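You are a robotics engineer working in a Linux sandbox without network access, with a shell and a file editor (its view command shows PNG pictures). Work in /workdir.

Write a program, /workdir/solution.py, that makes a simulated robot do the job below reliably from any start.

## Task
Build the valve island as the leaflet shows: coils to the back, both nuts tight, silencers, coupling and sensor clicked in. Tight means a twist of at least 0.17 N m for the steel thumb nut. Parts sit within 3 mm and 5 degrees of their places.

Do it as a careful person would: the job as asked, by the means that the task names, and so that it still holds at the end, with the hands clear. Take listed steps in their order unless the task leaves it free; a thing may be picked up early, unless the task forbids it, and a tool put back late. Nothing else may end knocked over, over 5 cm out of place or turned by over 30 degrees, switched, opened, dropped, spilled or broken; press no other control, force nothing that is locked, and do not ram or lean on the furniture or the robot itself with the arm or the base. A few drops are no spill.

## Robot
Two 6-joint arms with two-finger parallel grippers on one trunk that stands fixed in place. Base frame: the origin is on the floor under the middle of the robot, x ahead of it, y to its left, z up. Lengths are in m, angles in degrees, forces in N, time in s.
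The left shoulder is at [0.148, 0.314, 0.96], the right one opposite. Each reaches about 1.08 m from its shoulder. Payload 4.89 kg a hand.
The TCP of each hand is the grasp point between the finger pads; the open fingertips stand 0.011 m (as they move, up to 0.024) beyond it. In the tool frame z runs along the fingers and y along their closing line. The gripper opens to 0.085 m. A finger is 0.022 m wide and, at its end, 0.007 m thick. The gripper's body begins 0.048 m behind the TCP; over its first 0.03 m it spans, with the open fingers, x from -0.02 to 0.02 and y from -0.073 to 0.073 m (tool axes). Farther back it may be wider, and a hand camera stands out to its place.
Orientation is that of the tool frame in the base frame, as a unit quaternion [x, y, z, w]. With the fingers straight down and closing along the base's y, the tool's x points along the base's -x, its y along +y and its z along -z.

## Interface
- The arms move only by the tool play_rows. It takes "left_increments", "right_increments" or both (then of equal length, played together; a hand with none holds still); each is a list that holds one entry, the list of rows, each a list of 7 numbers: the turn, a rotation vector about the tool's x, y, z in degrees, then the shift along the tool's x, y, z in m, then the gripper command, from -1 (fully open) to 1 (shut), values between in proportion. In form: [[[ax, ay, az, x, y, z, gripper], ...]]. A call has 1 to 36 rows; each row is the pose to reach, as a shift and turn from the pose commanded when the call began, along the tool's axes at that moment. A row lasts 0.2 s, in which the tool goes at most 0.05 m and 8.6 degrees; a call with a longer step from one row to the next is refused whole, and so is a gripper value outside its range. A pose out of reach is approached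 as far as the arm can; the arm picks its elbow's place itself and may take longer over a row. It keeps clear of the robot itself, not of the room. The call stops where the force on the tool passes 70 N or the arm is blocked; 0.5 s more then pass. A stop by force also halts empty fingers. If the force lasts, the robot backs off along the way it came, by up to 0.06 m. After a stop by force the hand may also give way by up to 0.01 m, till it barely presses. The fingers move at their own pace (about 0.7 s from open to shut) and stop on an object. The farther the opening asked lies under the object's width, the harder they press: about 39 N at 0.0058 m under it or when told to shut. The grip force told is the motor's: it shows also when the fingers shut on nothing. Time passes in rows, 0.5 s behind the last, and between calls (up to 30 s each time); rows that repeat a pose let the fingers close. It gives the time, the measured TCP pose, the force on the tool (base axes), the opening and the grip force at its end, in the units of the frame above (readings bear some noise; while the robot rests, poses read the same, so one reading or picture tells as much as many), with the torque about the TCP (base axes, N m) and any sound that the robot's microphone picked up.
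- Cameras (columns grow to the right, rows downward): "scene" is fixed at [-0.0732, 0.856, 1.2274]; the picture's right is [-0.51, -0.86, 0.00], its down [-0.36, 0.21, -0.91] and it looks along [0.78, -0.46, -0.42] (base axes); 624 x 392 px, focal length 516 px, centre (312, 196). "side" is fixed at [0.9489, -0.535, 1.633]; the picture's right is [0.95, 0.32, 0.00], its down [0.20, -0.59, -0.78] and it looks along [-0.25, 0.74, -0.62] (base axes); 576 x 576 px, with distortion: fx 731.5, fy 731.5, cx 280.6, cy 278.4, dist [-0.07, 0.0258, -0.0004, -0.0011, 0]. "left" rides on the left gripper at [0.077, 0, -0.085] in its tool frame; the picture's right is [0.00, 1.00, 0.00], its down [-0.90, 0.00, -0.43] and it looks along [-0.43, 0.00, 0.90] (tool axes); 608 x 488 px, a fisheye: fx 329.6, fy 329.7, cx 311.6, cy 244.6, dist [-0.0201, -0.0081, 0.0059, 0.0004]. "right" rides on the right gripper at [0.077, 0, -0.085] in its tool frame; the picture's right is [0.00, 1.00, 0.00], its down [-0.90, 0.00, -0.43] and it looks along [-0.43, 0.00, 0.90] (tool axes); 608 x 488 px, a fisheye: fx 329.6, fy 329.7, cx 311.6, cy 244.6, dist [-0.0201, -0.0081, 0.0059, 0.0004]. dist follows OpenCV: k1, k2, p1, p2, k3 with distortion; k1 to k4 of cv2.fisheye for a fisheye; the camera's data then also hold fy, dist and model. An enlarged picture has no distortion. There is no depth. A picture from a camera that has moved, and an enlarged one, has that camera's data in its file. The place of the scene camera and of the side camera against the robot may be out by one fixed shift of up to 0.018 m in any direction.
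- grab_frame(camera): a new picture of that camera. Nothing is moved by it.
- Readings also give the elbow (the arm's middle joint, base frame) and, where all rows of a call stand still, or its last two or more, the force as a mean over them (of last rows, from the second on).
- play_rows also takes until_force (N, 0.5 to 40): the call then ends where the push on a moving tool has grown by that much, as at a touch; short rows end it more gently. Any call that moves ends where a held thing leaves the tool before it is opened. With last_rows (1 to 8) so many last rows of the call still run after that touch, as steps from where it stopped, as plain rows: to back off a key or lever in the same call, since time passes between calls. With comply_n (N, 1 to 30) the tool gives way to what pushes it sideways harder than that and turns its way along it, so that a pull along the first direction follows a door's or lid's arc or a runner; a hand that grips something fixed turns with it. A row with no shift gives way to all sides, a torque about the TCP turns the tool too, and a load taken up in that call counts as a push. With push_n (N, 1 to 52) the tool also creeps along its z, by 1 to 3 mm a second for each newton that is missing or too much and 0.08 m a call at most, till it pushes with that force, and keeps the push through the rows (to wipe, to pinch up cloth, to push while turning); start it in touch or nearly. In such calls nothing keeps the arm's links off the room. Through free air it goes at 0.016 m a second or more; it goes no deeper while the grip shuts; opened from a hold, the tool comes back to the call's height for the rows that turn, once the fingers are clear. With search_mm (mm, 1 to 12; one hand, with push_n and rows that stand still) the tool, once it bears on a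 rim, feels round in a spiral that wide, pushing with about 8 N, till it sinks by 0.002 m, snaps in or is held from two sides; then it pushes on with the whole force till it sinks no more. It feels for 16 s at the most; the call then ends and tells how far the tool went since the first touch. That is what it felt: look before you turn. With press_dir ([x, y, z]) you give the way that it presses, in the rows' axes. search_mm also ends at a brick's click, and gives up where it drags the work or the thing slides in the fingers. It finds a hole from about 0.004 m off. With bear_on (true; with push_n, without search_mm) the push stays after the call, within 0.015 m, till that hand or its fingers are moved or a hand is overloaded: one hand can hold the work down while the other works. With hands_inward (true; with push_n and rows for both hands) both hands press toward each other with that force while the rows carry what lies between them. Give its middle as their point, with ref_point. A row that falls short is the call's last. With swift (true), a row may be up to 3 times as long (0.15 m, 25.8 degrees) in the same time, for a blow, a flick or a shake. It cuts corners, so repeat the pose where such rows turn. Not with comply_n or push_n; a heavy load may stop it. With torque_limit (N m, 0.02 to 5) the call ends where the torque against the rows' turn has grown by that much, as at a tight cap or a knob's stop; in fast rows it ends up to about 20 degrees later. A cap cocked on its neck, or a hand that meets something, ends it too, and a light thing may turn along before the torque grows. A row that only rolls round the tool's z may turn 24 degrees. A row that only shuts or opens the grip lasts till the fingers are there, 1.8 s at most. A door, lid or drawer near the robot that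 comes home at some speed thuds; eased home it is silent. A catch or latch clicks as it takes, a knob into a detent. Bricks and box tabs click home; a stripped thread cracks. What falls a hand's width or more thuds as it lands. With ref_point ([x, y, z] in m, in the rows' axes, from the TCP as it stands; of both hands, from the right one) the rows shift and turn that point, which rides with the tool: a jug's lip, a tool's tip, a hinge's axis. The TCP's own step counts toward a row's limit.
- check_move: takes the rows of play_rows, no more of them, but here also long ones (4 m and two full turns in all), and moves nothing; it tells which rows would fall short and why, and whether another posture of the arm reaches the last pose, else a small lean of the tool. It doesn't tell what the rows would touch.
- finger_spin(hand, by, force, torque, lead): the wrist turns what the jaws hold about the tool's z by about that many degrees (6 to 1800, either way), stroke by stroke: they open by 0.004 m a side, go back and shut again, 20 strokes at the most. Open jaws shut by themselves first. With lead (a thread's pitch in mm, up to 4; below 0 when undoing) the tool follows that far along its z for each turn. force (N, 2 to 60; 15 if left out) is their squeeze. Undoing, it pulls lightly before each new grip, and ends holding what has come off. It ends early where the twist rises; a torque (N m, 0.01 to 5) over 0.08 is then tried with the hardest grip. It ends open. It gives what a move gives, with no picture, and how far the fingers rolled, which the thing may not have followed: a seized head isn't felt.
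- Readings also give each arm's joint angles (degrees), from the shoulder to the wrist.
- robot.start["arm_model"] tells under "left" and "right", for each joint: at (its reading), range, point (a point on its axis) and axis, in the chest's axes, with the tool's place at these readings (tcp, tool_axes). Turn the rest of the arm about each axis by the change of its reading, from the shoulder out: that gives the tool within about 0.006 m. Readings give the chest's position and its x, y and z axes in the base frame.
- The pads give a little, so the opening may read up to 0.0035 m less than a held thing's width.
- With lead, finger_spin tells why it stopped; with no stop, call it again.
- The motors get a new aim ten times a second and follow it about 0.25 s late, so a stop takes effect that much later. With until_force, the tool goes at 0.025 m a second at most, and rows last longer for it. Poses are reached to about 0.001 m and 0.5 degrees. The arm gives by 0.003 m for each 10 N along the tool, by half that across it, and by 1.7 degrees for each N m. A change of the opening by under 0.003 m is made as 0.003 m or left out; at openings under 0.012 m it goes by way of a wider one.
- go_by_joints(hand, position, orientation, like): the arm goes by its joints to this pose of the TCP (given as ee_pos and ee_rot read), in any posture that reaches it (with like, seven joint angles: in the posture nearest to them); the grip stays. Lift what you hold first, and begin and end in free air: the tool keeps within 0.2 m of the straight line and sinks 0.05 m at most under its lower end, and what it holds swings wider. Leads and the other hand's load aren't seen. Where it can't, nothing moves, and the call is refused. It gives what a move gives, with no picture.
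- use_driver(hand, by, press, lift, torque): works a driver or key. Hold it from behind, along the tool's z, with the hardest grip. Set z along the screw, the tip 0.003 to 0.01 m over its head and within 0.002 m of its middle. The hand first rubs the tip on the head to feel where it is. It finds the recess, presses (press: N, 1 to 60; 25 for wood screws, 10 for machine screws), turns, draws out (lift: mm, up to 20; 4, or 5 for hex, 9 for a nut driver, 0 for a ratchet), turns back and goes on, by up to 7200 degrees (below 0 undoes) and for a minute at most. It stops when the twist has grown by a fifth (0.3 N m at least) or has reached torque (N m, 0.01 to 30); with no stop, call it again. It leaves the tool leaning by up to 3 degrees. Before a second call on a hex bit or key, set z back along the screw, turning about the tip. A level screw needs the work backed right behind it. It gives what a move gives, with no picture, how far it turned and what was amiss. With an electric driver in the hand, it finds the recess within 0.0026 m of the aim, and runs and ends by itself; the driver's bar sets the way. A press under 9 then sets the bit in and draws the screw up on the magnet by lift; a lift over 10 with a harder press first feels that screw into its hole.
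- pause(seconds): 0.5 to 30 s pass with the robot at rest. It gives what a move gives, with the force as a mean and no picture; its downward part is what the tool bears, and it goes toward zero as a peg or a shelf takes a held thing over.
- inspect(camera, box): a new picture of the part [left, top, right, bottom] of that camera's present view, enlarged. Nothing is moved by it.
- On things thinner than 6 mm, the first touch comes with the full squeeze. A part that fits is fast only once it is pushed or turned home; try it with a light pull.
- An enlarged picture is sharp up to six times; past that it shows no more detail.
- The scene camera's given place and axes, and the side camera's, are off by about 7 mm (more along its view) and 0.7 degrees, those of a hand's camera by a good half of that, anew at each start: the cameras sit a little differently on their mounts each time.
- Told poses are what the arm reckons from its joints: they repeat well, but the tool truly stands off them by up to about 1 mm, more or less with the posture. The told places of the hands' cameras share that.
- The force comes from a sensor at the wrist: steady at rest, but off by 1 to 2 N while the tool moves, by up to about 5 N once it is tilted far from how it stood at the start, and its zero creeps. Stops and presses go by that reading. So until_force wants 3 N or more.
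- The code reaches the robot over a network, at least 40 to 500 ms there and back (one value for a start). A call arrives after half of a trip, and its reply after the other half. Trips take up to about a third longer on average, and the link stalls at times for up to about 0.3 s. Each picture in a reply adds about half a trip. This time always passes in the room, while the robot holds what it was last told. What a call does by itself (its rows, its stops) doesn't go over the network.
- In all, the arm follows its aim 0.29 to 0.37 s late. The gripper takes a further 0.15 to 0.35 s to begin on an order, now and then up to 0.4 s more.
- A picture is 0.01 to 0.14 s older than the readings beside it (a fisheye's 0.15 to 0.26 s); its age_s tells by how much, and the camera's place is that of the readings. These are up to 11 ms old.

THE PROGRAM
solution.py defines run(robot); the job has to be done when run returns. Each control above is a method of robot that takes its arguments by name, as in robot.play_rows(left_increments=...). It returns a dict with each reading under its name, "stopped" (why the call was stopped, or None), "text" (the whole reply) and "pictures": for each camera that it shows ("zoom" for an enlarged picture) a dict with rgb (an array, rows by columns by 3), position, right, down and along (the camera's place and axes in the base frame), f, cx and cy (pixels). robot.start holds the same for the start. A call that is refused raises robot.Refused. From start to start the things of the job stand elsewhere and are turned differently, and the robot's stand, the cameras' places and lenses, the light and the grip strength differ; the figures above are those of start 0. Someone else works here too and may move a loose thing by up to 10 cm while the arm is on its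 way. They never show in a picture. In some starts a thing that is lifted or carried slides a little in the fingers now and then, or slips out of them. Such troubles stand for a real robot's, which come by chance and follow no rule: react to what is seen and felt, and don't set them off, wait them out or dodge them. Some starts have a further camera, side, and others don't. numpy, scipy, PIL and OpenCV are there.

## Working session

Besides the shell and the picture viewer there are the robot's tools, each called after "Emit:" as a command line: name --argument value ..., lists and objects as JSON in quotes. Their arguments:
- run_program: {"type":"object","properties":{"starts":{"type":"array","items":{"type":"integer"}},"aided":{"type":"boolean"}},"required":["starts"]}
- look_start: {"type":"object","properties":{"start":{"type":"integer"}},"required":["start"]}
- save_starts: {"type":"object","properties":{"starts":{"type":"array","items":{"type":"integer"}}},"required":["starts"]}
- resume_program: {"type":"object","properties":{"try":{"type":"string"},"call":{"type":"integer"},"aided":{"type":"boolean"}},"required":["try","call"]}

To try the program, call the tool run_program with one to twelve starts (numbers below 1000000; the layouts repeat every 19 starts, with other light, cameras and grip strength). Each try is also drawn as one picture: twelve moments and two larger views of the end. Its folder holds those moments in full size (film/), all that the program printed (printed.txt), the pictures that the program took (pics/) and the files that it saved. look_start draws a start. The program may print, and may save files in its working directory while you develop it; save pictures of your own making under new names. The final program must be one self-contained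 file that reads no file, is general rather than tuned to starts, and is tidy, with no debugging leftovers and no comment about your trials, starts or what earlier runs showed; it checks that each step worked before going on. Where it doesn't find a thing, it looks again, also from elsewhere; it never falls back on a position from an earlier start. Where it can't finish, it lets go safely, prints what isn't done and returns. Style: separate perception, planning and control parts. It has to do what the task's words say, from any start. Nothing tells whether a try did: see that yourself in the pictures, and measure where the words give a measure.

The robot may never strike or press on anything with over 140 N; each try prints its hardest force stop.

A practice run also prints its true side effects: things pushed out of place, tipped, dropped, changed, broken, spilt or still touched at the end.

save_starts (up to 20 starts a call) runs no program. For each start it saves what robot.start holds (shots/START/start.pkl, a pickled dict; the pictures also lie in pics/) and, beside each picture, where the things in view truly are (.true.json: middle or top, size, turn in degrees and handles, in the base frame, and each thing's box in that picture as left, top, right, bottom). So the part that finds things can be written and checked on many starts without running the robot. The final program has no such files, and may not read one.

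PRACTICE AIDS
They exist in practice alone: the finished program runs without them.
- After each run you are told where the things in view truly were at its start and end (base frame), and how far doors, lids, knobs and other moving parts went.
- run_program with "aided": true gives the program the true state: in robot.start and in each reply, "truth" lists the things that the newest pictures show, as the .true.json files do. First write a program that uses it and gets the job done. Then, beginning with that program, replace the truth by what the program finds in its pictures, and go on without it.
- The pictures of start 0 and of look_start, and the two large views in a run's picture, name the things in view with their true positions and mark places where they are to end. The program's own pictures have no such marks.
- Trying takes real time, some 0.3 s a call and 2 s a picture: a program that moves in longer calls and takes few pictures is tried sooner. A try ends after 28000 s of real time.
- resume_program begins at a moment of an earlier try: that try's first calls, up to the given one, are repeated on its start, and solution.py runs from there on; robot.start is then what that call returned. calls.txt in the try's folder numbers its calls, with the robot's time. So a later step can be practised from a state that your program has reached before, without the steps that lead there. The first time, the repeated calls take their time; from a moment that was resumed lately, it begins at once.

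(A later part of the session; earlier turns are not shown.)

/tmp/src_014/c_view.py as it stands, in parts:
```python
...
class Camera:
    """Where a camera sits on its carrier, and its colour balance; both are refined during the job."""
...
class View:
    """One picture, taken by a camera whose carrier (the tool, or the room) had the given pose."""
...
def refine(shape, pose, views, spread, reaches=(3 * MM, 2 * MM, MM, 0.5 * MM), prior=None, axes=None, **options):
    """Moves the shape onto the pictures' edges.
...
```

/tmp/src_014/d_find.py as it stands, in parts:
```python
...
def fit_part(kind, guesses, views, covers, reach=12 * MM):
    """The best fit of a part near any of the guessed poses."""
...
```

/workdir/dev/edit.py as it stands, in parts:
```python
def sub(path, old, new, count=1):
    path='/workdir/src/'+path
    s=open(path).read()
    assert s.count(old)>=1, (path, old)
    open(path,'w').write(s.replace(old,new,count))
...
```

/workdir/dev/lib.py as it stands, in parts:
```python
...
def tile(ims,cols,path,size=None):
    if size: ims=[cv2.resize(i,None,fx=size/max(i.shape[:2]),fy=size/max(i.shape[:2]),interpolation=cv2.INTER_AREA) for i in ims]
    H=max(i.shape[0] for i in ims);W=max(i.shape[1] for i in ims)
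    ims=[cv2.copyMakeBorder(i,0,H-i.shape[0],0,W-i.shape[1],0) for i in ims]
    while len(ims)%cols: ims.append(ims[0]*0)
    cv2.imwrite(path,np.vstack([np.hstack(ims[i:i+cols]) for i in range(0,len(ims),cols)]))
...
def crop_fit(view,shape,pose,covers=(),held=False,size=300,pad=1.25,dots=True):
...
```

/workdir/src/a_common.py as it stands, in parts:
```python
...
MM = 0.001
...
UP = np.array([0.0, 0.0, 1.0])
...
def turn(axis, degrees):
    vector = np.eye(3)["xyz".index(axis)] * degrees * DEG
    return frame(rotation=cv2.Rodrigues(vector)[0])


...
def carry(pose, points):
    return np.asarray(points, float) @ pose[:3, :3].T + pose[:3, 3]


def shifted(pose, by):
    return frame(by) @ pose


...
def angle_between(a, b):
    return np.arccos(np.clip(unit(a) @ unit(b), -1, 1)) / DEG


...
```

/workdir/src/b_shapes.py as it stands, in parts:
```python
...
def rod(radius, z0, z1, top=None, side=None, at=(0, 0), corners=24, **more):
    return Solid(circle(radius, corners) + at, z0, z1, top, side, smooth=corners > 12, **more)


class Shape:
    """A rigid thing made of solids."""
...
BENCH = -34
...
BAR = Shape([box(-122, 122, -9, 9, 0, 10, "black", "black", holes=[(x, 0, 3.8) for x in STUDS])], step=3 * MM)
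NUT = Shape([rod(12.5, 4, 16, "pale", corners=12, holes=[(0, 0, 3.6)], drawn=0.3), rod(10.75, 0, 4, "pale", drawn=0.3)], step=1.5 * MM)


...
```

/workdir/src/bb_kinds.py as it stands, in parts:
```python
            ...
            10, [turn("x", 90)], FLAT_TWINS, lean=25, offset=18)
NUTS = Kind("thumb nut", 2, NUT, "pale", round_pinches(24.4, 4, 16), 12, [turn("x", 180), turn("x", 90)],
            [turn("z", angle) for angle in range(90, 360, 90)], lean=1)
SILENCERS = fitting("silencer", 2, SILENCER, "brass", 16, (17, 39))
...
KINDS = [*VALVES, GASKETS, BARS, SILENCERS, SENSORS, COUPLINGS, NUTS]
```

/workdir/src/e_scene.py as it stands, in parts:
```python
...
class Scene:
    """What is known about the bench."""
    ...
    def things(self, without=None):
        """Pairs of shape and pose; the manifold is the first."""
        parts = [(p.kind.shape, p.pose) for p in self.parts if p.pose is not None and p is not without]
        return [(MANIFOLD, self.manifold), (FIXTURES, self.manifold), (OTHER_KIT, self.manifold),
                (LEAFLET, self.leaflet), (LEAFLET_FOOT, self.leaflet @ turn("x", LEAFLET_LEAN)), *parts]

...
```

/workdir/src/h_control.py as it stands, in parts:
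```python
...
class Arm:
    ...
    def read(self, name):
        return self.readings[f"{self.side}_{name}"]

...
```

```bash
cd /workdir && sed -n 250,520p src/i_job.py; cat dev/log.py dev/drop.py; cat dev/lib.py; cat dev/t23.py
```

```text
        self.back_out(part)
        part.lose()
        raise Trouble(why)

    def grips(self):
        return self.held is not None and self.arm.opening > self.width - 3.5 * MM

    def check_grip(self):
        if not self.grips():
            raise Trouble(f"the {self.held.kind.name} slipped out of the fingers")

    def release(self):
        """Opens the fingers a little. The part is taken to lie where it was held."""
        part, self.held = self.held, None
        part.pose = self.arm.pose @ self.in_hand
        self.arm.set_opening(loosened(self.width))
        return part

    def look_at_held(self, region):
        """Measures how the part lies in the hand. Returns the drift: how far the surroundings seem out of place."""
        arm, kind, scene = self.arm, self.held.kind, self.scene
        corners = carry(arm.pose @ self.in_hand, kind.shape.corners)
        views = [arm.zoom(np.vstack([corners, region]), margin=15)]
        tool = views[0].carrier
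        base = manifold_nearby(views[0], scene.manifold, [(views[0].hand, tool), (kind.shape, tool @ self.in_hand), *scene.things()[1:]])
        drift = base.pose @ inverse(scene.manifold) if base.seen > 0.05 and base.support > 0.5 else np.eye(4)
        if self.room_camera and self.room_camera.first_view.shows(tool[:3, 3]):
            views.append(self.room_camera.zoom(corners, drift))
        fit = fit_held(kind, tool @ self.in_hand, views, scene.things())
        dbg("in hand", f"{fit.rating:.2f} s{fit.support:.2f} c{fit.colour:.2f}", (inverse(tool) @ fit.pose - self.in_hand)[:3, 3] / MM, rotvec(inverse(tool) @ fit.pose @ inverse(self.in_hand)) / DEG, true_error(self, kind, fit.pose), f"base s{base.support:.2f} seen {base.seen:.2f}")
        keep("hand", views, kind.shape, fit.pose, [(views[0].hand, tool), *scene.things()], True)
        if fit.rating > 0.35:
            self.in_hand = inverse(tool) @ fit.pose
        return drift

    def bring_over(self, goal, height):
        """Brings the held part to that height over the goal and looks at it. Returns the tool pose that sets it there."""
        region = carry(goal, self.held.kind.shape.centre) + square_grid(0.04, 0.04) @ self.scene.manifold[:3, :3].T
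        tool = goal @ inverse(self.in_hand)
        for extra in (0.03, 0, 0):
            if extra:
                self.travel(shifted(tool, UP * (height + extra)))
            self.arm.move(shifted(tool, UP * height), speed=0.1)
            self.check_grip()
            earlier, tool = tool, self.look_at_held(region) @ goal @ inverse(self.in_hand)
            if hand_cost(self.obstacles(), tool, loosened(self.width), lenient=True) == np.inf:
                raise Trouble(f"the {self.held.kind.name} has slid too far in the fingers")
            distance, angle = gap(earlier, tool)
            if distance < 4 * MM and angle < 4:
                break
        return tool

    def set_down(self, goal):
        """Sets the held part down on the bench."""
        tool = self.bring_over(goal, 0.03)
        self.arm.move(shifted(tool, UP * 0.012), speed=0.1)
        self.arm.feel(shifted(tool, -UP * 2 * MM), TOUCH_FORCE)
        self.check_grip()
        part = self.release()
        part.set_aside = True
        self.back_out(part)

    def insert(self, place, goal):
        """Lowers the held part onto its pins or stud, or into its port, until it bears."""
        arm = self.arm
        for attempt in range(3):
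            tool = self.bring_over(goal, (place.entry + 12) * MM)
            tool = shifted(tool, spoil(place, attempt))
            arm.move(shifted(tool, UP * (place.entry + 5) * MM), speed=0.1)
            arm.feel(shifted(tool, -UP * 2.5 * MM), SEAT_FORCE, gently=0.04)
            self.check_grip()
            dbg("down", (arm.pose - tool)[:3, 3] / MM, arm.read("force"))
            if (arm.pose - tool)[2, 3] > place.slack * MM:
                arm.press_down(10, search_mm=3)
                self.check_grip()
                dbg("searched", (arm.pose - tool)[:3, 3] / MM, arm.read("force"))
            if (arm.pose - tool)[2, 3] < place.slack * MM:
                return
            arm.feel(shifted(arm.commanded, UP * (place.entry + 12) * MM), 3 * TOUCH_FORCE, gently=0)
        raise Trouble(f"the {place.name} does not go in")

    def click_in(self, part, place):
        """Presses on top of a fitting with the shut fingers until it snaps home."""
        arm = self.arm
        tool = self.touch(part)
        for force in CLICK_FORCES:
            if "snap" not in arm.sounds:
                arm.press_down(force)
                dbg("pressed", (arm.pose - tool)[:3, 3] / MM, arm.read("force"))
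        height = (arm.pose - tool)[2, 3]
        arm.move(shifted(arm.commanded, UP * 0.02), speed=0.1)
        arm.asked_opening = loosened(2 * part.kind.shape.radius)
        arm.move(shifted(tool, UP * 0.05), speed=0.1)
        if "snap" not in arm.sounds and abs(height) > SEATED:
            part.lose()
            raise Trouble(f"the {place.name} does not click in")

    def check_placed(self, part, place, allowed):
        """Looks from two sides whether the part sits in its place, at most so far above it."""
        arm, corners = self.arm, carry(part.pose, part.kind.shape.corners)
        views = [arm.zoom(corners)]
        self.travel(self.obstacles().side_view(arm.commanded, self.body()))
        views.append(arm.zoom(corners))
        fit = self.scene.measure_placed(part, views)
        off = inverse(part.pose) @ fit.pose
        dbg("placed", f"{fit.rating:.2f}", off[:3, 3] / MM, rotvec(off) / DEG, true_error(self, part.kind, part.pose))
        keep("placed", views, part.kind.shape, fit.pose, self.scene.things(part))
        if fit.rating < 0.4 or off[2, 3] > allowed or angle_between(off[:3, 2], UP) > 5:
            part.lose()
            raise Trouble(f"the {place.name} does not sit in its place")
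        part.place, part.gap = place, off[2, 3]

    def put_in(self, place, goal):
        arm, part = self.arm, self.held
        arm.sounds.clear()
        self.insert(place, goal)
        if part.kind is NUTS:
            self.held = None
            arm.spin(3, NUT_TORQUE, PITCH)
        else:
            self.release()
        part.pose = goal
        self.back_out(part)
        if part.kind.detailed:
            self.click_in(part, place)
        self.check_placed(part, place, place.slack * MM if part.kind is NUTS else SEATED)

    def screw_down(self, nut, distance):
        """Takes hold of a nut on its stud and screws it down that far. Returns the turns made and whether it is tight."""
        arm, pose = self.arm, shifted(nut.pose, UP * max(nut.gap, 0))
        plan = plan_move(NUTS, pose, [pose], NUTS.lean, self.obstacles(nut), arm.pose)
        if not plan:
            raise Trouble(f"the hand cannot get at the {nut.place.name}")
        arm.asked_opening = plan.opening
        self.travel(backed(plan.tool, 0.03))
        if arm.feel(plan.tool, TOUCH_FORCE) and gap(arm.pose, plan.tool)[0] > 3 * MM:
            raise Trouble(f"the fingers cannot get round the {nut.place.name}")
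        turns, tight = arm.spin(distance / PITCH, NUT_TORQUE, PITCH)
        nut.gap -= turns * PITCH
        dbg("spun", nut.place.name, turns, tight, f"gap {nut.gap / MM:.2f}", (arm.pose - plan.tool)[:3, 3] / MM, arm.read("ft_torque"))
        self.back_out(nut)
        return turns, tight

    def tighten(self):
        """Runs the nuts down by turns, since one alone would lever the bar up at its other end."""
        nuts, history = sorted((part for part in self.scene.parts if part.kind is NUTS), key=lambda nut: nut.gap), []

        def step():
            nuts.reverse()
            nut, other = nuts
            turns, tight = self.screw_down(nut, max(nut.gap - min(other.gap - PITCH / 2, 1.5 * PITCH), PITCH))
            history.append((nut, tight))
            return turns < 0.15 and history[-3:] == [(nut, True), (other, True), (nut, True)]

        if not self.persist("tightening", step, 22):
            raise Trouble("the nuts do not come tight")

    def let_go(self):
        """Sets down what is still held, and takes the hand out of close quarters."""
        arm, part = self.arm, self.held
        if part and not self.grips():
            self.held, part.last_seen = None, carry(arm.pose @ self.in_hand, part.kind.shape.centre)
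        if self.obstacles().room(arm.commanded, self.body(), 8 * MM) < 8 * MM:
            arm.feel(self.obstacles().way_out(arm.commanded, self.body()), 3 * TOUCH_FORCE, gently=0)
        if self.held:
            self.set_down(plan_rest(part.kind, self.in_hand, self.width, self.obstacles(), arm.pose))

    def persist(self, task, step, tries):
        """Calls the step until it tells that it is done, or keeps failing alike. After trouble the hand is freed first."""
        troubles = [None]
        for _ in range(tries):
            try:
                if troubles[-1]:
                    self.let_go()
                if step():
                    return True
                troubles.append(None)
            except FAILURES as trouble:
                print(f"{task}: {trouble}")
                dbg("TROUBLE", trouble, "" if isinstance(trouble, Trouble) else _tb.format_exc())
                troubles.append(str(trouble))
                if troubles[-5:] == troubles[-1:] * 5:
                    break
        self.let_go()
        return False

    def build_in(self, place):
        """Does one step of the leaflet."""
        def step():
            self.find(place.kind)
            plan = self.pick(easiest(self.scene.loose(place.kind), place, self.scene, self.arm.reach, self.arm.pose), place)
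            if plan.final:
                self.put_in(place, plan.goal)
            else:
                self.set_down(plan.goal)
            return plan.final

        if not self.persist(place.name, step, 14):
            raise Trouble(f"the {place.name} could not be built in")

    def make_room(self, steps):
        """Sets aside the parts that lie where the valves would keep the hand from them."""
        def step():
            self.look_for_strays()
            part = next(crowded_parts(self.scene, self.arm.reach, steps, self.arm.pose), None)
            if part:
                self.set_down(self.pick(part, None).goal)
            return not part

        self.persist("making room", step, 8)

    def misplaced(self):
        """Looks over the finished island. Returns the places whose parts are plainly not seated."""
        scene, views = self.scene, []
        for x in (-110, 0, 110):
            point = carry(scene.manifold, np.array([x, 0, 30]) * MM)
            for pose in self.obstacles().viewpoints(point, 0.2, 2, self.arm.camera.mount, self.body()):
                self.travel(pose)
                views.append(self.arm.zoom(point + square_grid(0.06, 0.06)))
        wrong = []
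        for part in (part for part in scene.parts if part.kind is not GASKETS):
            fit = scene.measure_placed(part, [view for view in views if view.shows(part.pose[:3, 3])] or views)
            dbg("final", part.place.name, f"{fit.rating:.2f} s{fit.support:.2f} seen {fit.seen:.2f}", (inverse(part.pose) @ fit.pose)[:3, 3] / MM)
            if fit.seen > 0.5 and (fit.rating < 0.3 or gap(part.pose, fit.pose)[0] > SEATED):
                wrong.append(part.place)
        return wrong

    def build(self, steps):
        self.get_bearings()
        for place in steps:
            if place.kind is VALVES[0]:
                self.make_room(steps)
            self.build_in(place)
        self.tighten()
        for place in self.misplaced():
            print(f"Not done: the {place.name} does not seem to sit in its place.")

    def withdraw(self):
        """Takes the hand up and away from the work."""
        if self.scene:
            self.let_go()
            self.arm.asked_opening = FULL_OPENING
            self.travel(self.obstacles().raised(self.arm.commanded, self.scene.manifold[2, 3] + 0.25))


def run(robot):
    fitter, steps = Fitter(robot), leaflet_steps()
    try:
        fitter.build(steps)
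    except FAILURES as trouble:
        filled = [part.place for part in fitter.scene.parts] if fitter.scene else []
        print(f"Stopped: {trouble}.")
        print("Not done:", ", ".join([*(place.name for place in steps if place not in filled), "tightening the nuts"]))
    try:
        fitter.withdraw()
    except FAILURES as trouble:
        print(f"The hand could not be taken clear: {trouble}.")
import resource as _res, pickle as _pk, time as _time, sys as _sys, traceback as _tb
LOG=[]; _TXT=[]; _KEPT=[]; _SNAP={}
def dbg(*a):
    s=' '.join(str(x) for x in a); _TXT.append(s)
    if globals().get('ECHO'): print('  |',s)
def desc(T):
    return f"{np.round(T[:3,3]*1000,1)} yaw {heading(T):.1f} tilt {angle_between(T[:3,2],UP):.1f}"
_TN={'gasket':'valve gasket','hold-down bar':'hold down bar','thumb nut':'steel thumb nut','silencer':'exhaust silencer','sensor':'pressure sensor','coupling':'supply coupling'}
def true_error(job,kind,pose):
    c=carry(pose,kind.shape.centre); ts=[t for t in (job.robot.truth or []) if t['name']==_TN.get(kind.name,kind.name)]
    if not ts: return ''
    t=min(ts,key=lambda t:np.linalg.norm(c-t['centre']))
    return f"ERR {(c-t['centre'])*1000@job.scene.manifold[:3,:3]} tyaw {t.get('yaw')} ttilt {t.get('tilt')}"
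def keep(tag,views,shape,pose,covers=(),held=False):
    for v in views:
        im=np.ascontiguousarray(v.rgb[...,::-1]).copy()
        m=match_edges(v,shape,pose,0.5*MM,covers,held); sc=v.scale(carry(pose,shape.centre))
        ok=(np.abs(m.misses(pose))<max(1,.45*MM*sc))&(m.weights>0.15)
        for u,o in zip(v.project(carry(pose,m.points)),ok):
            cv2.circle(im,tuple(np.round(u*8).astype(int)),11,(255,255,0) if o else (255,0,255),-1,cv2.LINE_AA,3)
        cv2.putText(im,f'{len(LOG)-1} {tag}',(5,22),0,.8,(255,255,255),2)
        _KEPT.append(tag); cv2.imwrite(f'k{len(_KEPT):03d}_{tag}.jpg',im,[1,88])
def _strip(r):
    r=dict(r); r['pictures']={n:{k:(x if k!='rgb' else int(np.asarray(x,np.int64).sum())) for k,x in p.items()} for n,p in (r.get('pictures') or {}).items()}
    return r
class Recorder:
    def __init__(s,robot):
        s._r=robot; s.start=robot.start; s.Refused=robot.Refused; LOG.append(('start',{},_strip(robot.start))); s.truth=robot.start.get('truth'); s.t=0
    def __getattr__(s,name):
        f=getattr(s._r,name)
        def call(**k):
            try: r=f(**k)
            except s.Refused as e:
                LOG.append((name,k,str(e))); dbg('REFUSED',name,e); raise
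            LOG.append((name,k,_strip(r)))
            if r.get('truth'): s.truth=r['truth']
            s.t=r.get('time_s',s.t)
            extra={a:b for a,b in r.items() if a not in('stopped','text','pictures','truth','time_s') and not a.startswith(('right','chest','left','stopped','taken')) and 'times' not in a}
            if r.get('stopped') or extra:
                dbg(f'   #{len(LOG)-1}',name,{a:b for a,b in k.items() if 'incr' not in a and a!='press_dir'},'->',(r.get('stopped') or '').replace('stopped in row','r').replace(' (left hand)','').replace('the force on the tool changed by as much as was asked','TOUCH')[:70],extra)
            return r
        return call
def spoil(place,attempt):
    return np.array(globals().get('SPOIL',[0,0,0]))*MM*(attempt==0)
def snapshot(job):
    a=job.arm; sc=job.scene
    return dict(call=len(LOG)-1,M=sc.manifold,L=sc.leaflet,parts=[(p.pose,p.place and p.place.name) for p in sc.parts],mount=a.camera.mount,gains=a.camera.gains,told=a.told_mount,
        asked=a.asked_opening,room=job.room_camera and (job.room_camera.camera.mount,job.room_camera.camera.gains),start={k:v for k,v in LOG[0][2].items() if k not in('pictures','truth','text')},lens={k:v for k,v in a.lens.items() if k!='rgb'})
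_real_build=Fitter.build_in
def _build(job,place):
    if not globals().get('RESUME'): _SNAP[place.name]=snapshot(job)
    dbg(f'== {place.name}  call {len(LOG)-1} t {job.robot.t:.0f} cpu {_time.process_time():.0f} rss {_res.getrusage(0).ru_maxrss//1024}')
    return _real_build(job,place)
Fitter.build_in=_build
_real_run=run
def run(robot):
    np.set_printoptions(precision=2,suppress=True,linewidth=200)
    try: _real_run(Recorder(robot))
    except Exception as e: dbg(_tb.format_exc()); print('CRASH',repr(e)[:100])
    finally:
        if not globals().get('REPLAY'):
            _pk.dump(LOG,open('log.pkl','wb')); _pk.dump(_SNAP,open('snap.pkl','wb')); open('dbg.txt','w').write('\n'.join(_TXT)+'\n')
DROP_P=0.33
_seen_parts=set(); _real_pick=Fitter.pick; _rng=[]
def _pick(job,part,place):
    plan=_real_pick(job,part,place)
    if not _rng: _rng.append(np.random.default_rng(int(job.scene.manifold[0,3]*1e7)))
    rng=_rng[0]; first=id(part) not in _seen_parts; _seen_parts.add(id(part))
    if first and rng.random()<DROP_P:
        arm=job.arm; goal=shifted(plan.goal@plan.grasp.tool,UP*0.06)
        share=rng.choice([0,0.2,0.45,0.7]); a=rng.uniform(0,6.28)
        pose=job.arm.reach.between(arm.commanded,goal,share)@twist(np.r_[0,0,0,np.cos(a)*.25,np.sin(a)*.25,0])
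        if job.obstacles().room(pose,job.body(),10*MM)>=10*MM and job.obstacles().is_inland(pose,np.zeros((1,3)),0.07):
            job.travel(pose); arm.set_opening(job.width+0.012); arm.set_opening(0)
            dbg('DROPPED',part.kind.name,desc(inverse(job.scene.manifold)@arm.pose@job.in_hand))
            job.check_grip()
    return plan
Fitter.pick=_pick
import glob,pickle,sys,time,json
for _f in sorted(glob.glob('/workdir/src/*.py')): exec(compile(open(_f).read(),_f,'exec'))
np.set_printoptions(precision=2,suppress=True,linewidth=200)
def draw(view,items,im=None,k=1):
    im=cv2.resize(view.rgb[...,::-1],None,fx=k,fy=k,interpolation=cv2.INTER_CUBIC) if im is None else im
    im=im.copy()
    for it in items:
        shape,pose=it[:2]; col=it[2] if len(it)>2 else (255,0,255)
        _,uv,n,_=outline(view,shape,pose)
        for u in uv:
            if np.abs(u).max()<5000: cv2.circle(im,tuple(np.round(((u+.5)*k-.5)*8).astype(int)),7,col,-1,cv2.LINE_AA,3)
    return im
def tile(ims,cols,path,size=None):
    if size: ims=[cv2.resize(i,None,fx=size/max(i.shape[:2]),fy=size/max(i.shape[:2]),interpolation=cv2.INTER_AREA) for i in ims]
    H=max(i.shape[0] for i in ims);W=max(i.shape[1] for i in ims)
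    ims=[cv2.copyMakeBorder(i,0,H-i.shape[0],0,W-i.shape[1],0) for i in ims]
    while len(ims)%cols: ims.append(ims[0]*0)
    cv2.imwrite(path,np.vstack([np.hstack(ims[i:i+cols]) for i in range(0,len(ims),cols)]))
def desc(T):
    return f"{T[:3,3]*1000} yaw {np.degrees(np.arctan2(T[1,0],T[0,0])):.2f} tilt {angle_between(T[:3,2],UP):.2f}"
def truth_of(start):
    out=[]
    for f in sorted(glob.glob(f'/workdir/shots/{start%19}/**/*.true.json',recursive=True)):
        t=json.load(open(f)); t=t if isinstance(t,list) else t.get('things',t)
        for x in t:
            if not any(y['name']==x['name'] and np.allclose(y['centre'],x['centre'],atol=2e-3) for y in out): out.append(x)
    return out
def survey_of(d):
    s=pickle.load(open(d+'/survey.pkl','rb')); cam=Camera(s['mount'])
    return s['M'],cam,[View(p,cam,c,o) for p,c,o in s['views']],truth_of(int(d.split('start')[-1]))
TRUTH_NAME={'gasket':'valve gasket','hold-down bar':'hold down bar','thumb nut':'steel thumb nut','silencer':'exhaust silencer','sensor':'pressure sensor','coupling':'supply coupling'}
def truth_err(kind,pose,T):
    c=carry(pose,kind.shape.centre); ts=[t for t in T if t['name']==TRUTH_NAME.get(kind.name,kind.name)]
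    if not ts: return None,np.full(3,np.nan)
    t=min(ts,key=lambda t:np.linalg.norm(c-t['centre'])); return t,(c-t['centre'])*1000
def crop_fit(view,shape,pose,covers=(),held=False,size=300,pad=1.25,dots=True):
    uv=view.project(carry(pose,shape.corners)); c=(uv.max(0)+uv.min(0))/2; h=np.ptp(uv,axis=0).max()/2*pad+4; k=size/2/h
    A=np.array([[k,0,size/2-k*c[0]],[0,k,size/2-k*c[1]]])
    im=cv2.warpAffine(np.ascontiguousarray(view.rgb[...,::-1]),A,(size,size),flags=cv2.INTER_CUBIC)
    if dots:
        m=match_edges(view,shape,pose,0.5*MM,covers,held); sc=view.scale(carry(pose,shape.centre))
        ok=(np.abs(m.misses(pose))<max(1,.45*MM*sc))&(m.weights>0.15)
        for u,o in zip(view.project(carry(pose,m.points)),ok):
            cv2.circle(im,tuple(np.round((A@np.r_[u,1])*8).astype(int)),8,(255,255,0) if o else (255,0,255),-1,cv2.LINE_AA,3)
    return im
def truth_pose(kind,t):
    R=turn('z',t['yaw']); return shifted(R,np.array(t['centre'])-carry(R,kind.shape.centre))
class Log:
    def __init__(s,d):
        s.d=d; s.L=pickle.load(open(d+'/log.pkl','rb')); s.S=pickle.load(open(d+'/snap.pkl','rb')); s0=list(s.S.values())[0]
        s.cam=Camera(s0['mount']); s.cam.gains=s0['gains']; s.told=s0['told']; s.M=s0['M']; s.leaf=s0['L']
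        s.files={}
        for f in glob.glob(d+'/pics/*.png'):
            s.files.setdefault(None,[]).append(f)
        s._sum=None
    def readings(s,i):
        while not(isinstance(s.L[i][2],dict) and 'left_ee_pos' in s.L[i][2]): i-=1
        return s.L[i][2]
    def picture(s,i):
        if s._sum is None: s._sum={int(cv2.imread(f).astype(np.int64).sum()):f for f in s.files[None]}
        p=dict(list(s.L[i][2]['pictures'].values())[0]); p['rgb']=cv2.imread(s._sum[p['rgb']])[...,::-1].copy(); return p
    def view(s,i):
        p=s.picture(i); r=s.readings(i); ax=told_camera_pose(p)@inverse(s.told)
        return View(p,s.cam,frame(r['left_ee_pos'],ax[:3,:3]),r['left_opening'])
    def scene(s,name):
        q=s.S[name]; sc=Scene(q['M'],q['L']); pl={p.name:p for p in leaflet_steps()}
        for p,(pose,n) in zip(sc.parts,q['parts']): p.pose,p.place=pose,pl.get(n)
        return sc
    def calls(s,name,what='inspect'):
        names=list(s.S); k=names.index(name); end=s.S[names[k+1]]['call'] if k+1<len(names) else len(s.L)-1
        return [i for i in range(s.S[name]['call']+1,end+1) if s.L[i][0]==what]
exec(open('/workdir/dev/lib.py').read())
def dbg(*a): pass
import re
# all close looks at nuts: consecutive left zooms followed by a measurement; truth from the replies
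def nut_cases(d):
    L=Log(d); out=[]; group=[]
    for name in ('left nut','right nut'):
        if name not in L.S: continue
        sc=L.scene(name)
        for i in L.calls(name):
            if L.L[i][1]['camera']!='left' or L.readings(i)['left_grip_force']>10 and L.readings(i)['left_opening']>0.01: continue
            v=L.view(i); ts=[t for t in L.L[i][2].get('truth',[]) if 'nut' in t['name'] and t['centre'][2]<0.76]
            ts=[t for t in ts if np.linalg.norm(v.project(np.array([t['centre']]))[0]-np.array(v.rgb.shape[1::-1])/2)<150]
            if ts and v.f>700:
                t=ts[0]
                if out and np.allclose(out[-1][0]['centre'],t['centre'],atol=1e-3) and i-out[-1][3]<4 and len(out[-1][1])<3: out[-1][1].append(v); out[-1][3]=i
                else: out.append([t,[v],sc,i])
    return [c for c in out if len(c[1])>1]
if __name__=='__main__':
    C=[]
    for d in sys.argv[1:]:
        for t,V,sc,i in nut_cases(d):
            print(d,i,len(V),t['centre'],t['tilt'],t['yaw']); C.append((d,t,[(v.picture,v.camera.mount,v.camera.gains,v.carrier,v.opening) for v in V],sc.manifold,sc.leaflet,[(p.kind.name,p.pose) for p in sc.parts if p.kind is not NUTS and p.pose is not None]))
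    pickle.dump(C,open('/tmp/nuts.pkl','wb'))
```

```bash
cd /workdir && cat dev/edit.py && ls /tmp/nuts.pkl && cat > dev/t24.py <<'E'
exec(open('/workdir/dev/lib.py').read())
def dbg(*a): pass
C=pickle.load(open('/tmp/nuts.pkl','rb'))
KN={k.name:k for k in KINDS}
def case(c):
    d,t,vs,M,leaf,others=c
    cam=Camera(vs[0][1]); cam.gains=vs[0][2]
    V=[View(p,cam,car,o) for p,_,_,car,o in vs]
    sc=Scene(M,leaf); used=set()
    for n,pose in others:
        p=next(p for p in sc.parts if p.kind.name==n and p.pose is None); p.pose=pose
    return d,t,V,sc
if __name__=='__main__':
  ims=[]
  for n,c in enumerate(C):
    d,t,V,sc=case(c); known=sc.things(); row=[]
    for r,rest in enumerate(NUTS.rests):
        best=None
        for yaw in (range(0,180,20) if r==2 else (0,15)):
            g=turn('z',yaw)@rest; g=shifted(g,np.array(t['centre'])-carry(g,NUT.centre)); 
            g=shifted(g,UP*(sc.manifold[2,3]+BENCH*MM-carry(g,NUT.corners)[:,2].min()))
            f=fit_part(NUTS,[g],V,known,reach=6*MM)
            if best is None or f.rating>best.rating: best=f
        gp=carry(best.pose,NUT.corners)[:,2].min()-sc.manifold[2,3]-BENCH*MM
        row.append(f'r{best.rating:.2f} s{best.support:.2f} c{best.colour:.2f} gap{gp/MM:5.1f} tilt{angle_between(best.pose[:3,2],UP):4.0f}')
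        if abs(t['tilt'])>10 and r==(1 if t['tilt']>150 else 2): ims+=[crop_fit(v,NUT,best.pose,size=260,pad=1.5) for v in V[:2]]
    print(n,d[5:],f"tilt {t['tilt']:.0f} z {t['centre'][2]:.4f}",' | '.join(row))
  tile(ims,6,'/tmp/a.png')
E
python3 dev/t24.py
```

```text
def sub(path, old, new, count=1):
    path='/workdir/src/'+path
    s=open(path).read()
    assert s.count(old)>=1, (path, old)
    open(path,'w').write(s.replace(old,new,count))
def between(path, first, last, new):
    """replace from the text first up to (not including) the text last"""
    path='/workdir/src/'+path
    s=open(path).read(); a=s.index(first); b=s.index(last,a+1) if last else len(s)
    open(path,'w').write(s[:a]+new+s[b:])
/tmp/nuts.pkl
0 016_start1013 tilt 0 z 0.7280 r0.91 s0.91 c1.00 gap -0.4 tilt   0 | r0.43 s0.43 c0.92 gap  3.5 tilt 180 | r0.24 s0.24 c0.89 gap -0.6 tilt  90
1 016_start1013 tilt 0 z 0.7280 r0.93 s0.93 c1.00 gap -0.7 tilt   0 | r0.51 s0.51 c0.92 gap  2.9 tilt 180 | r0.23 s0.23 c0.91 gap  4.1 tilt  90
2 016_start1013 tilt 90 z 0.7320 r0.31 s0.32 c0.74 gap -9.6 tilt   0 | r0.30 s0.36 c0.62 gap  0.7 tilt 168 | r0.29 s0.29 c0.81 gap -4.2 tilt  98
3 016_start1017 tilt 0 z 0.7280 r0.92 s0.92 c1.00 gap -0.3 tilt   0 | r0.48 s0.48 c0.92 gap  3.6 tilt 180 | r0.30 s0.30 c0.88 gap -7.6 tilt  90
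4 016_start1017 tilt 0 z 0.7280 r0.88 s0.88 c1.00 gap -0.5 tilt   0 | r0.45 s0.45 c0.85 gap  0.2 tilt 173 | r0.23 s0.23 c0.78 gap -2.7 tilt  90
5 016_start1017 tilt 0 z 0.7280 r0.88 s0.88 c1.00 gap  0.0 tilt   0 | r0.43 s0.43 c0.88 gap  3.2 tilt 173 | r0.20 s0.20 c0.77 gap -6.6 tilt  90
6 016_start1017 tilt 180 z 0.7280 r0.87 s0.87 c0.98 gap -3.5 tilt   0 | r0.48 s0.48 c0.89 gap  0.4 tilt 180 | r0.30 s0.30 c0.96 gap -3.8 tilt  90
7 016_start1017 tilt 180 z 0.7280 r0.92 s0.92 c0.98 gap -4.1 tilt   0 | r0.49 s0.49 c0.91 gap  0.6 tilt 180 | r0.29 s0.29 c0.90 gap -1.6 tilt  90
8 016_start1018 tilt 0 z 0.7280 r0.92 s0.92 c1.00 gap  0.4 tilt   0 | r0.53 s0.53 c0.85 gap  3.8 tilt 172 | r0.19 s0.19 c0.83 gap -9.3 tilt  90
9 016_start1018 tilt 0 z 0.7280 r0.96 s0.96 c1.00 gap -0.5 tilt   0 | r0.51 s0.51 c0.93 gap  3.4 tilt 180 | r0.27 s0.27 c0.95 gap  3.6 tilt  80
10 016_start1018 tilt 180 z 0.7280 r0.91 s0.91 c0.97 gap -4.1 tilt   0 | r0.49 s0.49 c0.87 gap -0.1 tilt 180 | r0.24 s0.24 c0.84 gap  4.7 tilt  90
11 016_start1019 tilt 0 z 0.7280 r0.88 s0.88 c1.00 gap -0.4 tilt   0 | r0.45 s0.45 c0.92 gap  3.2 tilt 180 | r0.27 s0.27 c0.93 gap -3.6 tilt  90
12 016_start1019 tilt 0 z 0.7280 r0.94 s0.94 c1.00 gap -0.4 tilt   0 | r0.46 s0.46 c0.92 gap  3.5 tilt 180 | r0.28 s0.28 c0.86 gap -7.6 tilt  90
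13 016_start1019 tilt 0 z 0.7280 r0.91 s0.91 c1.00 gap -0.4 tilt   0 | r0.46 s0.46 c0.92 gap  2.8 tilt 180 | r0.32 s0.32 c0.98 gap -7.5 tilt  90
14 016_start1019 tilt 180 z 0.7280 r0.86 s0.86 c0.98 gap -3.0 tilt   0 | r0.49 s0.49 c0.91 gap  0.9 tilt 179 | r0.29 s0.29 c0.98 gap -3.7 tilt  90
15 016_start1019 tilt 180 z 0.7280 r0.88 s0.88 c0.94 gap -3.6 tilt   0 | r0.47 s0.47 c0.87 gap  0.4 tilt 180 | r0.29 s0.29 c0.74 gap  0.5 tilt  96
16 016_start1021 tilt 0 z 0.7280 r0.95 s0.95 c1.00 gap  0.1 tilt   0 | r0.48 s0.48 c0.92 gap  4.1 tilt 180 | r0.28 s0.28 c0.93 gap -2.8 tilt  90
17 016_start1021 tilt 0 z 0.7280 r0.90 s0.90 c1.00 gap  0.8 tilt   0 | r0.48 s0.48 c0.87 gap  3.3 tilt 172 | r0.27 s0.27 c0.80 gap -2.2 tilt 102
18 014_start1008 tilt 0 z 0.7280 r0.87 s0.87 c1.00 gap -0.5 tilt   0 | r0.45 s0.45 c0.93 gap  3.4 tilt 180 | r0.30 s0.30 c0.85 gap -7.7 tilt  90
19 014_start1008 tilt 0 z 0.7280 r0.93 s0.93 c1.00 gap -0.5 tilt   0 | r0.46 s0.46 c0.93 gap  3.5 tilt 180 | r0.22 s0.22 c0.84 gap -7.6 tilt  90
20 014_start1011 tilt 0 z 0.7280 r0.95 s0.95 c1.00 gap -0.5 tilt   0 | r0.48 s0.48 c0.92 gap  3.3 tilt 180 | r0.34 s0.34 c0.83 gap -8.7 tilt  91
21 014_start1011 tilt 0 z 0.7280 r0.96 s0.96 c1.00 gap  0.6 tilt   0 | r0.49 s0.49 c0.93 gap  4.7 tilt 180 | r0.31 s0.31 c0.86 gap -7.3 tilt  90
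22 014_start1011 tilt 0 z 0.7280 r0.96 s0.96 c0.92 gap -0.1 tilt   0 | r0.57 s0.57 c0.76 gap  2.6 tilt 172 | r0.31 s0.35 c0.64 gap -3.3 tilt  85
23 014_start1022 tilt 0 z 0.7280 r0.94 s0.94 c1.00 gap -0.3 tilt   0 | r0.46 s0.46 c0.92 gap  3.6 tilt 180 | r0.35 s0.35 c0.89 gap -8.2 tilt  90
24 014_start1022 tilt 0 z 0.7280 r0.92 s0.92 c1.00 gap -0.3 tilt   0 | r0.47 s0.47 c0.92 gap  3.6 tilt 180 | r0.26 s0.26 c0.78 gap -8.9 tilt  90
25 014_start1023 tilt 0 z 0.7280 r0.94 s0.94 c1.00 gap -0.1 tilt   0 | r0.48 s0.48 c0.92 gap  3.9 tilt 180 | r0.25 s0.25 c0.89 gap -0.3 tilt  90
26 014_start1023 tilt 0 z 0.7280 r0.95 s0.95 c1.00 gap -0.0 tilt   0 | r0.53 s0.53 c0.91 gap  3.9 tilt 180 | r0.23 s0.23 c0.90 gap -7.6 tilt  90
27 012_start1024 tilt 0 z 0.7280 r0.92 s0.92 c1.00 gap  0.4 tilt   0 | r0.46 s0.46 c0.91 gap  4.5 tilt 180 | r0.22 s0.22 c0.82 gap-13.1 tilt  81
```

View /tmp/a.png

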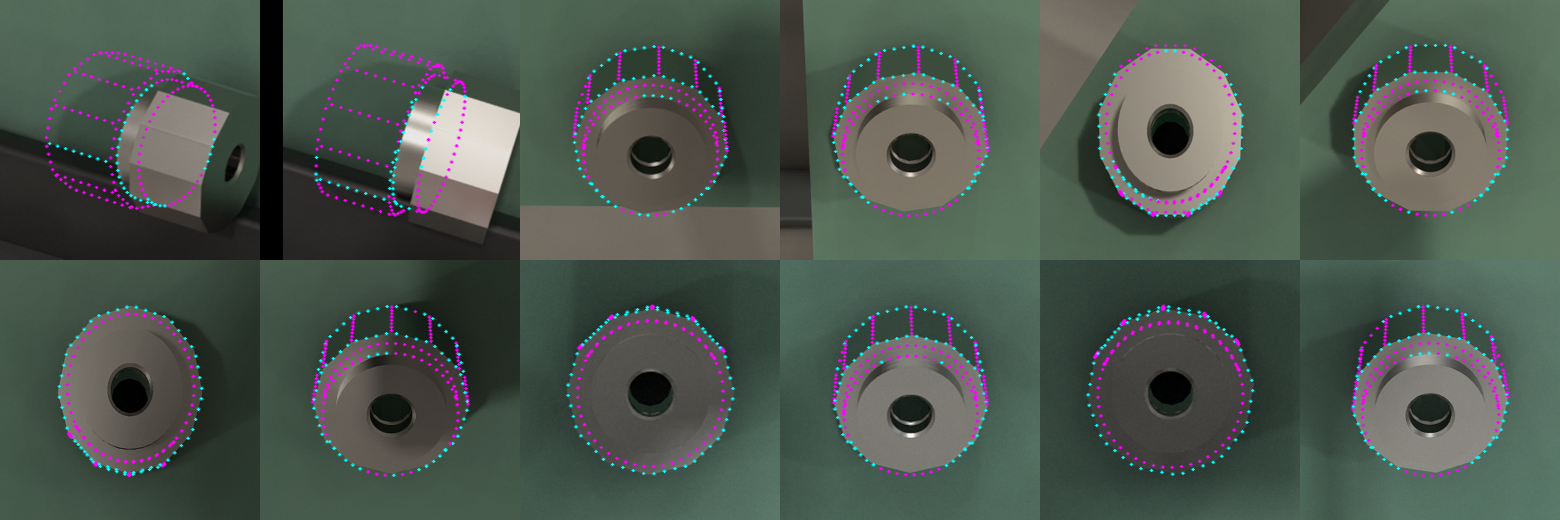

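```bash
cd /workdir && cat > dev/t25.py <<'E'
exec(open('/workdir/dev/t24.py').read().split("if __name__")[0])
cases=[case(c) for c in C]
for rc in (8.5,8.75,9,9.25,9.5):
  for hc in (3.5,4,4.5):
    S=Shape([rod(12.5, hc, 16, "pale", corners=12, holes=[(0, 0, 3.6)], drawn=0.3), rod(rc, 0, hc, "pale", holes=[(0,0,3.6)], drawn=0.3)], step=1.5 * MM)
    out=[]
    for d,t,V,sc in cases:
        if t['tilt']<150: continue
        best=None
        for yaw in (0,10,20):
            g=turn('z',yaw)@turn('x',180); g=shifted(g,np.array(t['centre'])-carry(g,S.centre))
            f=refine(S,g,V,(3,3,3,.3,.3,10),covers=sc.things())
            if best is None or f.rating>best.rating: best=f
        out.append((best.rating,(carry(best.pose,S.corners)[:,2].min()-sc.manifold[2,3]-BENCH*MM)/MM))
    print(rc,hc,np.array(out).T.tolist() and np.round(np.array(out).T,2).tolist())
E
python3 dev/t25.py
```

```text
8.5 3.5 [[0.77, 0.83, 0.78, 0.72, 0.77], [-0.08, -0.73, -0.8, 0.38, -0.09]]
8.5 4 [[0.78, 0.82, 0.79, 0.72, 0.77], [0.33, -0.08, -0.3, 0.99, 0.11]]
8.5 4.5 [[0.76, 0.8, 0.77, 0.71, 0.76], [0.67, 0.45, 0.17, 1.32, 0.49]]
8.75 3.5 [[0.77, 0.84, 0.79, 0.72, 0.77], [0.22, -0.3, -0.61, 0.46, -0.01]]
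8.75 4 [[0.77, 0.84, 0.77, 0.71, 0.76], [0.54, 0.21, -0.13, 0.96, 0.47]]
8.75 4.5 [[0.76, 0.84, 0.77, 0.7, 0.75], [0.82, 0.6, 0.26, 1.32, 0.8]]
9 3.5 [[0.76, 0.8, 0.78, 0.71, 0.77], [0.56, 0.37, -0.27, 0.87, 0.14]]
9 4 [[0.75, 0.82, 0.76, 0.71, 0.76], [0.78, 0.63, 0.33, 1.15, 0.57]]
9 4.5 [[0.73, 0.82, 0.76, 0.7, 0.73], [0.95, 0.88, 0.67, 1.44, 0.89]]
9.25 3.5 [[0.7, 0.73, 0.66, 0.64, 0.67], [0.51, 0.19, -0.03, 0.63, 0.01]]
9.25 4 [[0.67, 0.7, 0.67, 0.64, 0.66], [0.86, 0.55, 0.46, 1.2, 0.54]]
9.25 4.5 [[0.67, 0.69, 0.68, 0.6, 0.64], [0.98, 0.87, 0.73, 1.4, 0.86]]
9.5 3.5 [[0.62, 0.6, 0.62, 0.56, 0.62], [0.36, 0.01, -0.1, 0.49, 0.01]]
9.5 4 [[0.6, 0.62, 0.6, 0.56, 0.61], [0.56, 0.44, 0.39, 1.04, 0.53]]
9.5 4.5 [[0.59, 0.63, 0.61, 0.56, 0.59], [0.82, 0.76, 0.66, 1.38, 0.85]]
```

```bash
cd /workdir && python3 - <<'E'
exec(open('dev/edit.py').read())
sub('b_shapes.py','''NUT = Shape([rod(12.5, 4, 16, "pale", corners=12, holes=[(0, 0, 3.6)], drawn=0.3), rod(10.75, 0, 4, "pale", drawn=0.3)], step=1.5 * MM)''',
'''NUT = Shape([rod(12.5, 4, 16, "pale", corners=12, holes=[(0, 0, 3.6)], drawn=0.3),
             rod(8.7, 0, 4, "pale", holes=[(0, 0, 3.6)], drawn=0.3)], step=1.5 * MM)''')
sub('bb_kinds.py','[turn("x", 180), turn("x", 90)],\n            [turn("z", angle) for angle in range(90','[turn("x", 180), turn("x", 90) @ turn("z", 15)],\n            [turn("z", angle) for angle in range(90')
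E
sed -i 's/range(0,180,20) if r==2/range(0,360,20) if r==2/' dev/t24.py; python3 dev/t24.py
```

```text
0 016_start1013 tilt 0 z 0.7280 r0.91 s0.91 c1.00 gap -0.4 tilt   0 | r0.45 s0.45 c1.00 gap  2.2 tilt 176 | r0.30 s0.30 c0.81 gap -5.1 tilt  82
1 016_start1013 tilt 0 z 0.7280 r0.92 s0.92 c1.00 gap -0.7 tilt   0 | r0.50 s0.50 c1.00 gap  2.8 tilt 180 | r0.28 s0.28 c0.79 gap-10.3 tilt  92
2 016_start1013 tilt 90 z 0.7320 r0.31 s0.32 c0.74 gap -9.5 tilt   0 | r0.16 s0.23 c0.51 gap  5.7 tilt 180 | r0.26 s0.34 c0.55 gap-11.1 tilt  81
3 016_start1017 tilt 0 z 0.7280 r0.92 s0.92 c1.00 gap -0.3 tilt   0 | r0.51 s0.51 c1.00 gap  3.6 tilt 180 | r0.29 s0.29 c0.92 gap -0.1 tilt  92
4 016_start1017 tilt 0 z 0.7280 r0.88 s0.88 c1.00 gap -0.5 tilt   0 | r0.43 s0.43 c0.97 gap  3.2 tilt 180 | r0.46 s0.46 c0.98 gap -1.0 tilt  75
5 016_start1017 tilt 0 z 0.7280 r0.88 s0.88 c1.00 gap  0.0 tilt   0 | r0.38 s0.38 c1.00 gap  3.9 tilt 180 | r0.26 s0.26 c0.78 gap -4.9 tilt  91
6 016_start1017 tilt 180 z 0.7280 r0.87 s0.87 c0.98 gap -3.6 tilt   0 | r0.77 s0.77 c1.00 gap  0.5 tilt 180 | r0.34 s0.34 c0.83 gap -5.4 tilt  84
7 016_start1017 tilt 180 z 0.7280 r0.92 s0.92 c0.98 gap -4.1 tilt   0 | r0.84 s0.84 c1.00 gap -0.0 tilt 180 | r0.42 s0.42 c0.84 gap -8.7 tilt  88
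8 016_start1018 tilt 0 z 0.7280 r0.93 s0.93 c1.00 gap  0.4 tilt   0 | r0.41 s0.41 c0.89 gap  3.1 tilt 172 | r0.40 s0.40 c1.00 gap -2.2 tilt  62
9 016_start1018 tilt 0 z 0.7280 r0.96 s0.96 c1.00 gap -0.5 tilt   0 | r0.54 s0.54 c1.00 gap  3.4 tilt 180 | r0.35 s0.35 c0.93 gap  5.9 tilt  91
10 016_start1018 tilt 180 z 0.7280 r0.91 s0.91 c0.97 gap -4.1 tilt   0 | r0.77 s0.77 c1.00 gap  0.0 tilt 180 | r0.36 s0.36 c0.86 gap -9.2 tilt  89
11 016_start1019 tilt 0 z 0.7280 r0.87 s0.87 c1.00 gap -0.4 tilt   0 | r0.48 s0.48 c1.00 gap  3.2 tilt 180 | r0.28 s0.30 c0.71 gap-10.7 tilt  92
12 016_start1019 tilt 0 z 0.7280 r0.94 s0.94 c1.00 gap -0.4 tilt   0 | r0.49 s0.49 c1.00 gap  3.6 tilt 180 | r0.30 s0.30 c0.85 gap -4.7 tilt  90
13 016_start1019 tilt 0 z 0.7280 r0.91 s0.91 c1.00 gap -0.4 tilt   0 | r0.40 s0.40 c1.00 gap  4.5 tilt 180 | r0.32 s0.32 c0.91 gap -8.7 tilt  92
14 016_start1019 tilt 180 z 0.7280 r0.86 s0.86 c0.98 gap -3.0 tilt   0 | r0.71 s0.71 c1.00 gap  0.9 tilt 180 | r0.32 s0.32 c0.85 gap -7.1 tilt  89
15 016_start1019 tilt 180 z 0.7280 r0.88 s0.88 c0.94 gap -3.6 tilt   0 | r0.76 s0.76 c0.95 gap  0.4 tilt 180 | r0.33 s0.33 c0.86 gap -7.8 tilt  87
16 016_start1021 tilt 0 z 0.7280 r0.95 s0.95 c1.00 gap  0.1 tilt   0 | r0.51 s0.51 c1.00 gap  4.1 tilt 180 | r0.33 s0.33 c0.89 gap  5.4 tilt  97
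17 016_start1021 tilt 0 z 0.7280 r0.90 s0.90 c1.00 gap  0.8 tilt   0 | r0.39 s0.39 c1.00 gap  4.6 tilt 180 | r0.55 s0.55 c0.99 gap -0.4 tilt  60
18 014_start1008 tilt 0 z 0.7280 r0.88 s0.88 c1.00 gap -0.5 tilt   0 | r0.46 s0.46 c1.00 gap  3.4 tilt 180 | r0.30 s0.30 c0.84 gap -2.9 tilt  83
19 014_start1008 tilt 0 z 0.7280 r0.94 s0.94 c1.00 gap -0.5 tilt   0 | r0.48 s0.48 c1.00 gap  3.5 tilt 180 | r0.26 s0.26 c0.82 gap -4.4 tilt  83
20 014_start1011 tilt 0 z 0.7280 r0.95 s0.95 c1.00 gap -0.5 tilt   0 | r0.52 s0.52 c1.00 gap  3.4 tilt 180 | r0.29 s0.29 c0.91 gap -9.3 tilt  91
21 014_start1011 tilt 0 z 0.7280 r0.96 s0.96 c1.00 gap  0.6 tilt   0 | r0.54 s0.54 c1.00 gap  4.6 tilt 180 | r0.26 s0.26 c0.91 gap -9.1 tilt  91
22 014_start1011 tilt 0 z 0.7280 r0.96 s0.96 c0.92 gap -0.1 tilt   0 | r0.51 s0.51 c0.88 gap  3.7 tilt 180 | r0.34 s0.34 c0.75 gap -5.8 tilt 100
23 014_start1022 tilt 0 z 0.7280 r0.94 s0.94 c1.00 gap -0.3 tilt   0 | r0.50 s0.50 c1.00 gap  3.6 tilt 180 | r0.26 s0.26 c0.86 gap -2.5 tilt  84
24 014_start1022 tilt 0 z 0.7280 r0.92 s0.92 c1.00 gap -0.3 tilt   0 | r0.49 s0.49 c1.00 gap  3.6 tilt 180 | r0.27 s0.27 c0.87 gap -4.5 tilt  92
25 014_start1023 tilt 0 z 0.7280 r0.94 s0.94 c1.00 gap -0.1 tilt   0 | r0.52 s0.52 c1.00 gap  3.9 tilt 180 | r0.30 s0.30 c0.83 gap -6.7 tilt  83
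26 014_start1023 tilt 0 z 0.7280 r0.95 s0.95 c1.00 gap -0.0 tilt   0 | r0.53 s0.53 c1.00 gap  3.9 tilt 180 | r0.28 s0.28 c0.78 gap -9.7 tilt  92
27 012_start1024 tilt 0 z 0.7280 r0.93 s0.93 c1.00 gap  0.4 tilt   0 | r0.45 s0.45 c1.00 gap  4.4 tilt 180 | r0.52 s0.52 c1.00 gap -1.1 tilt  59
```

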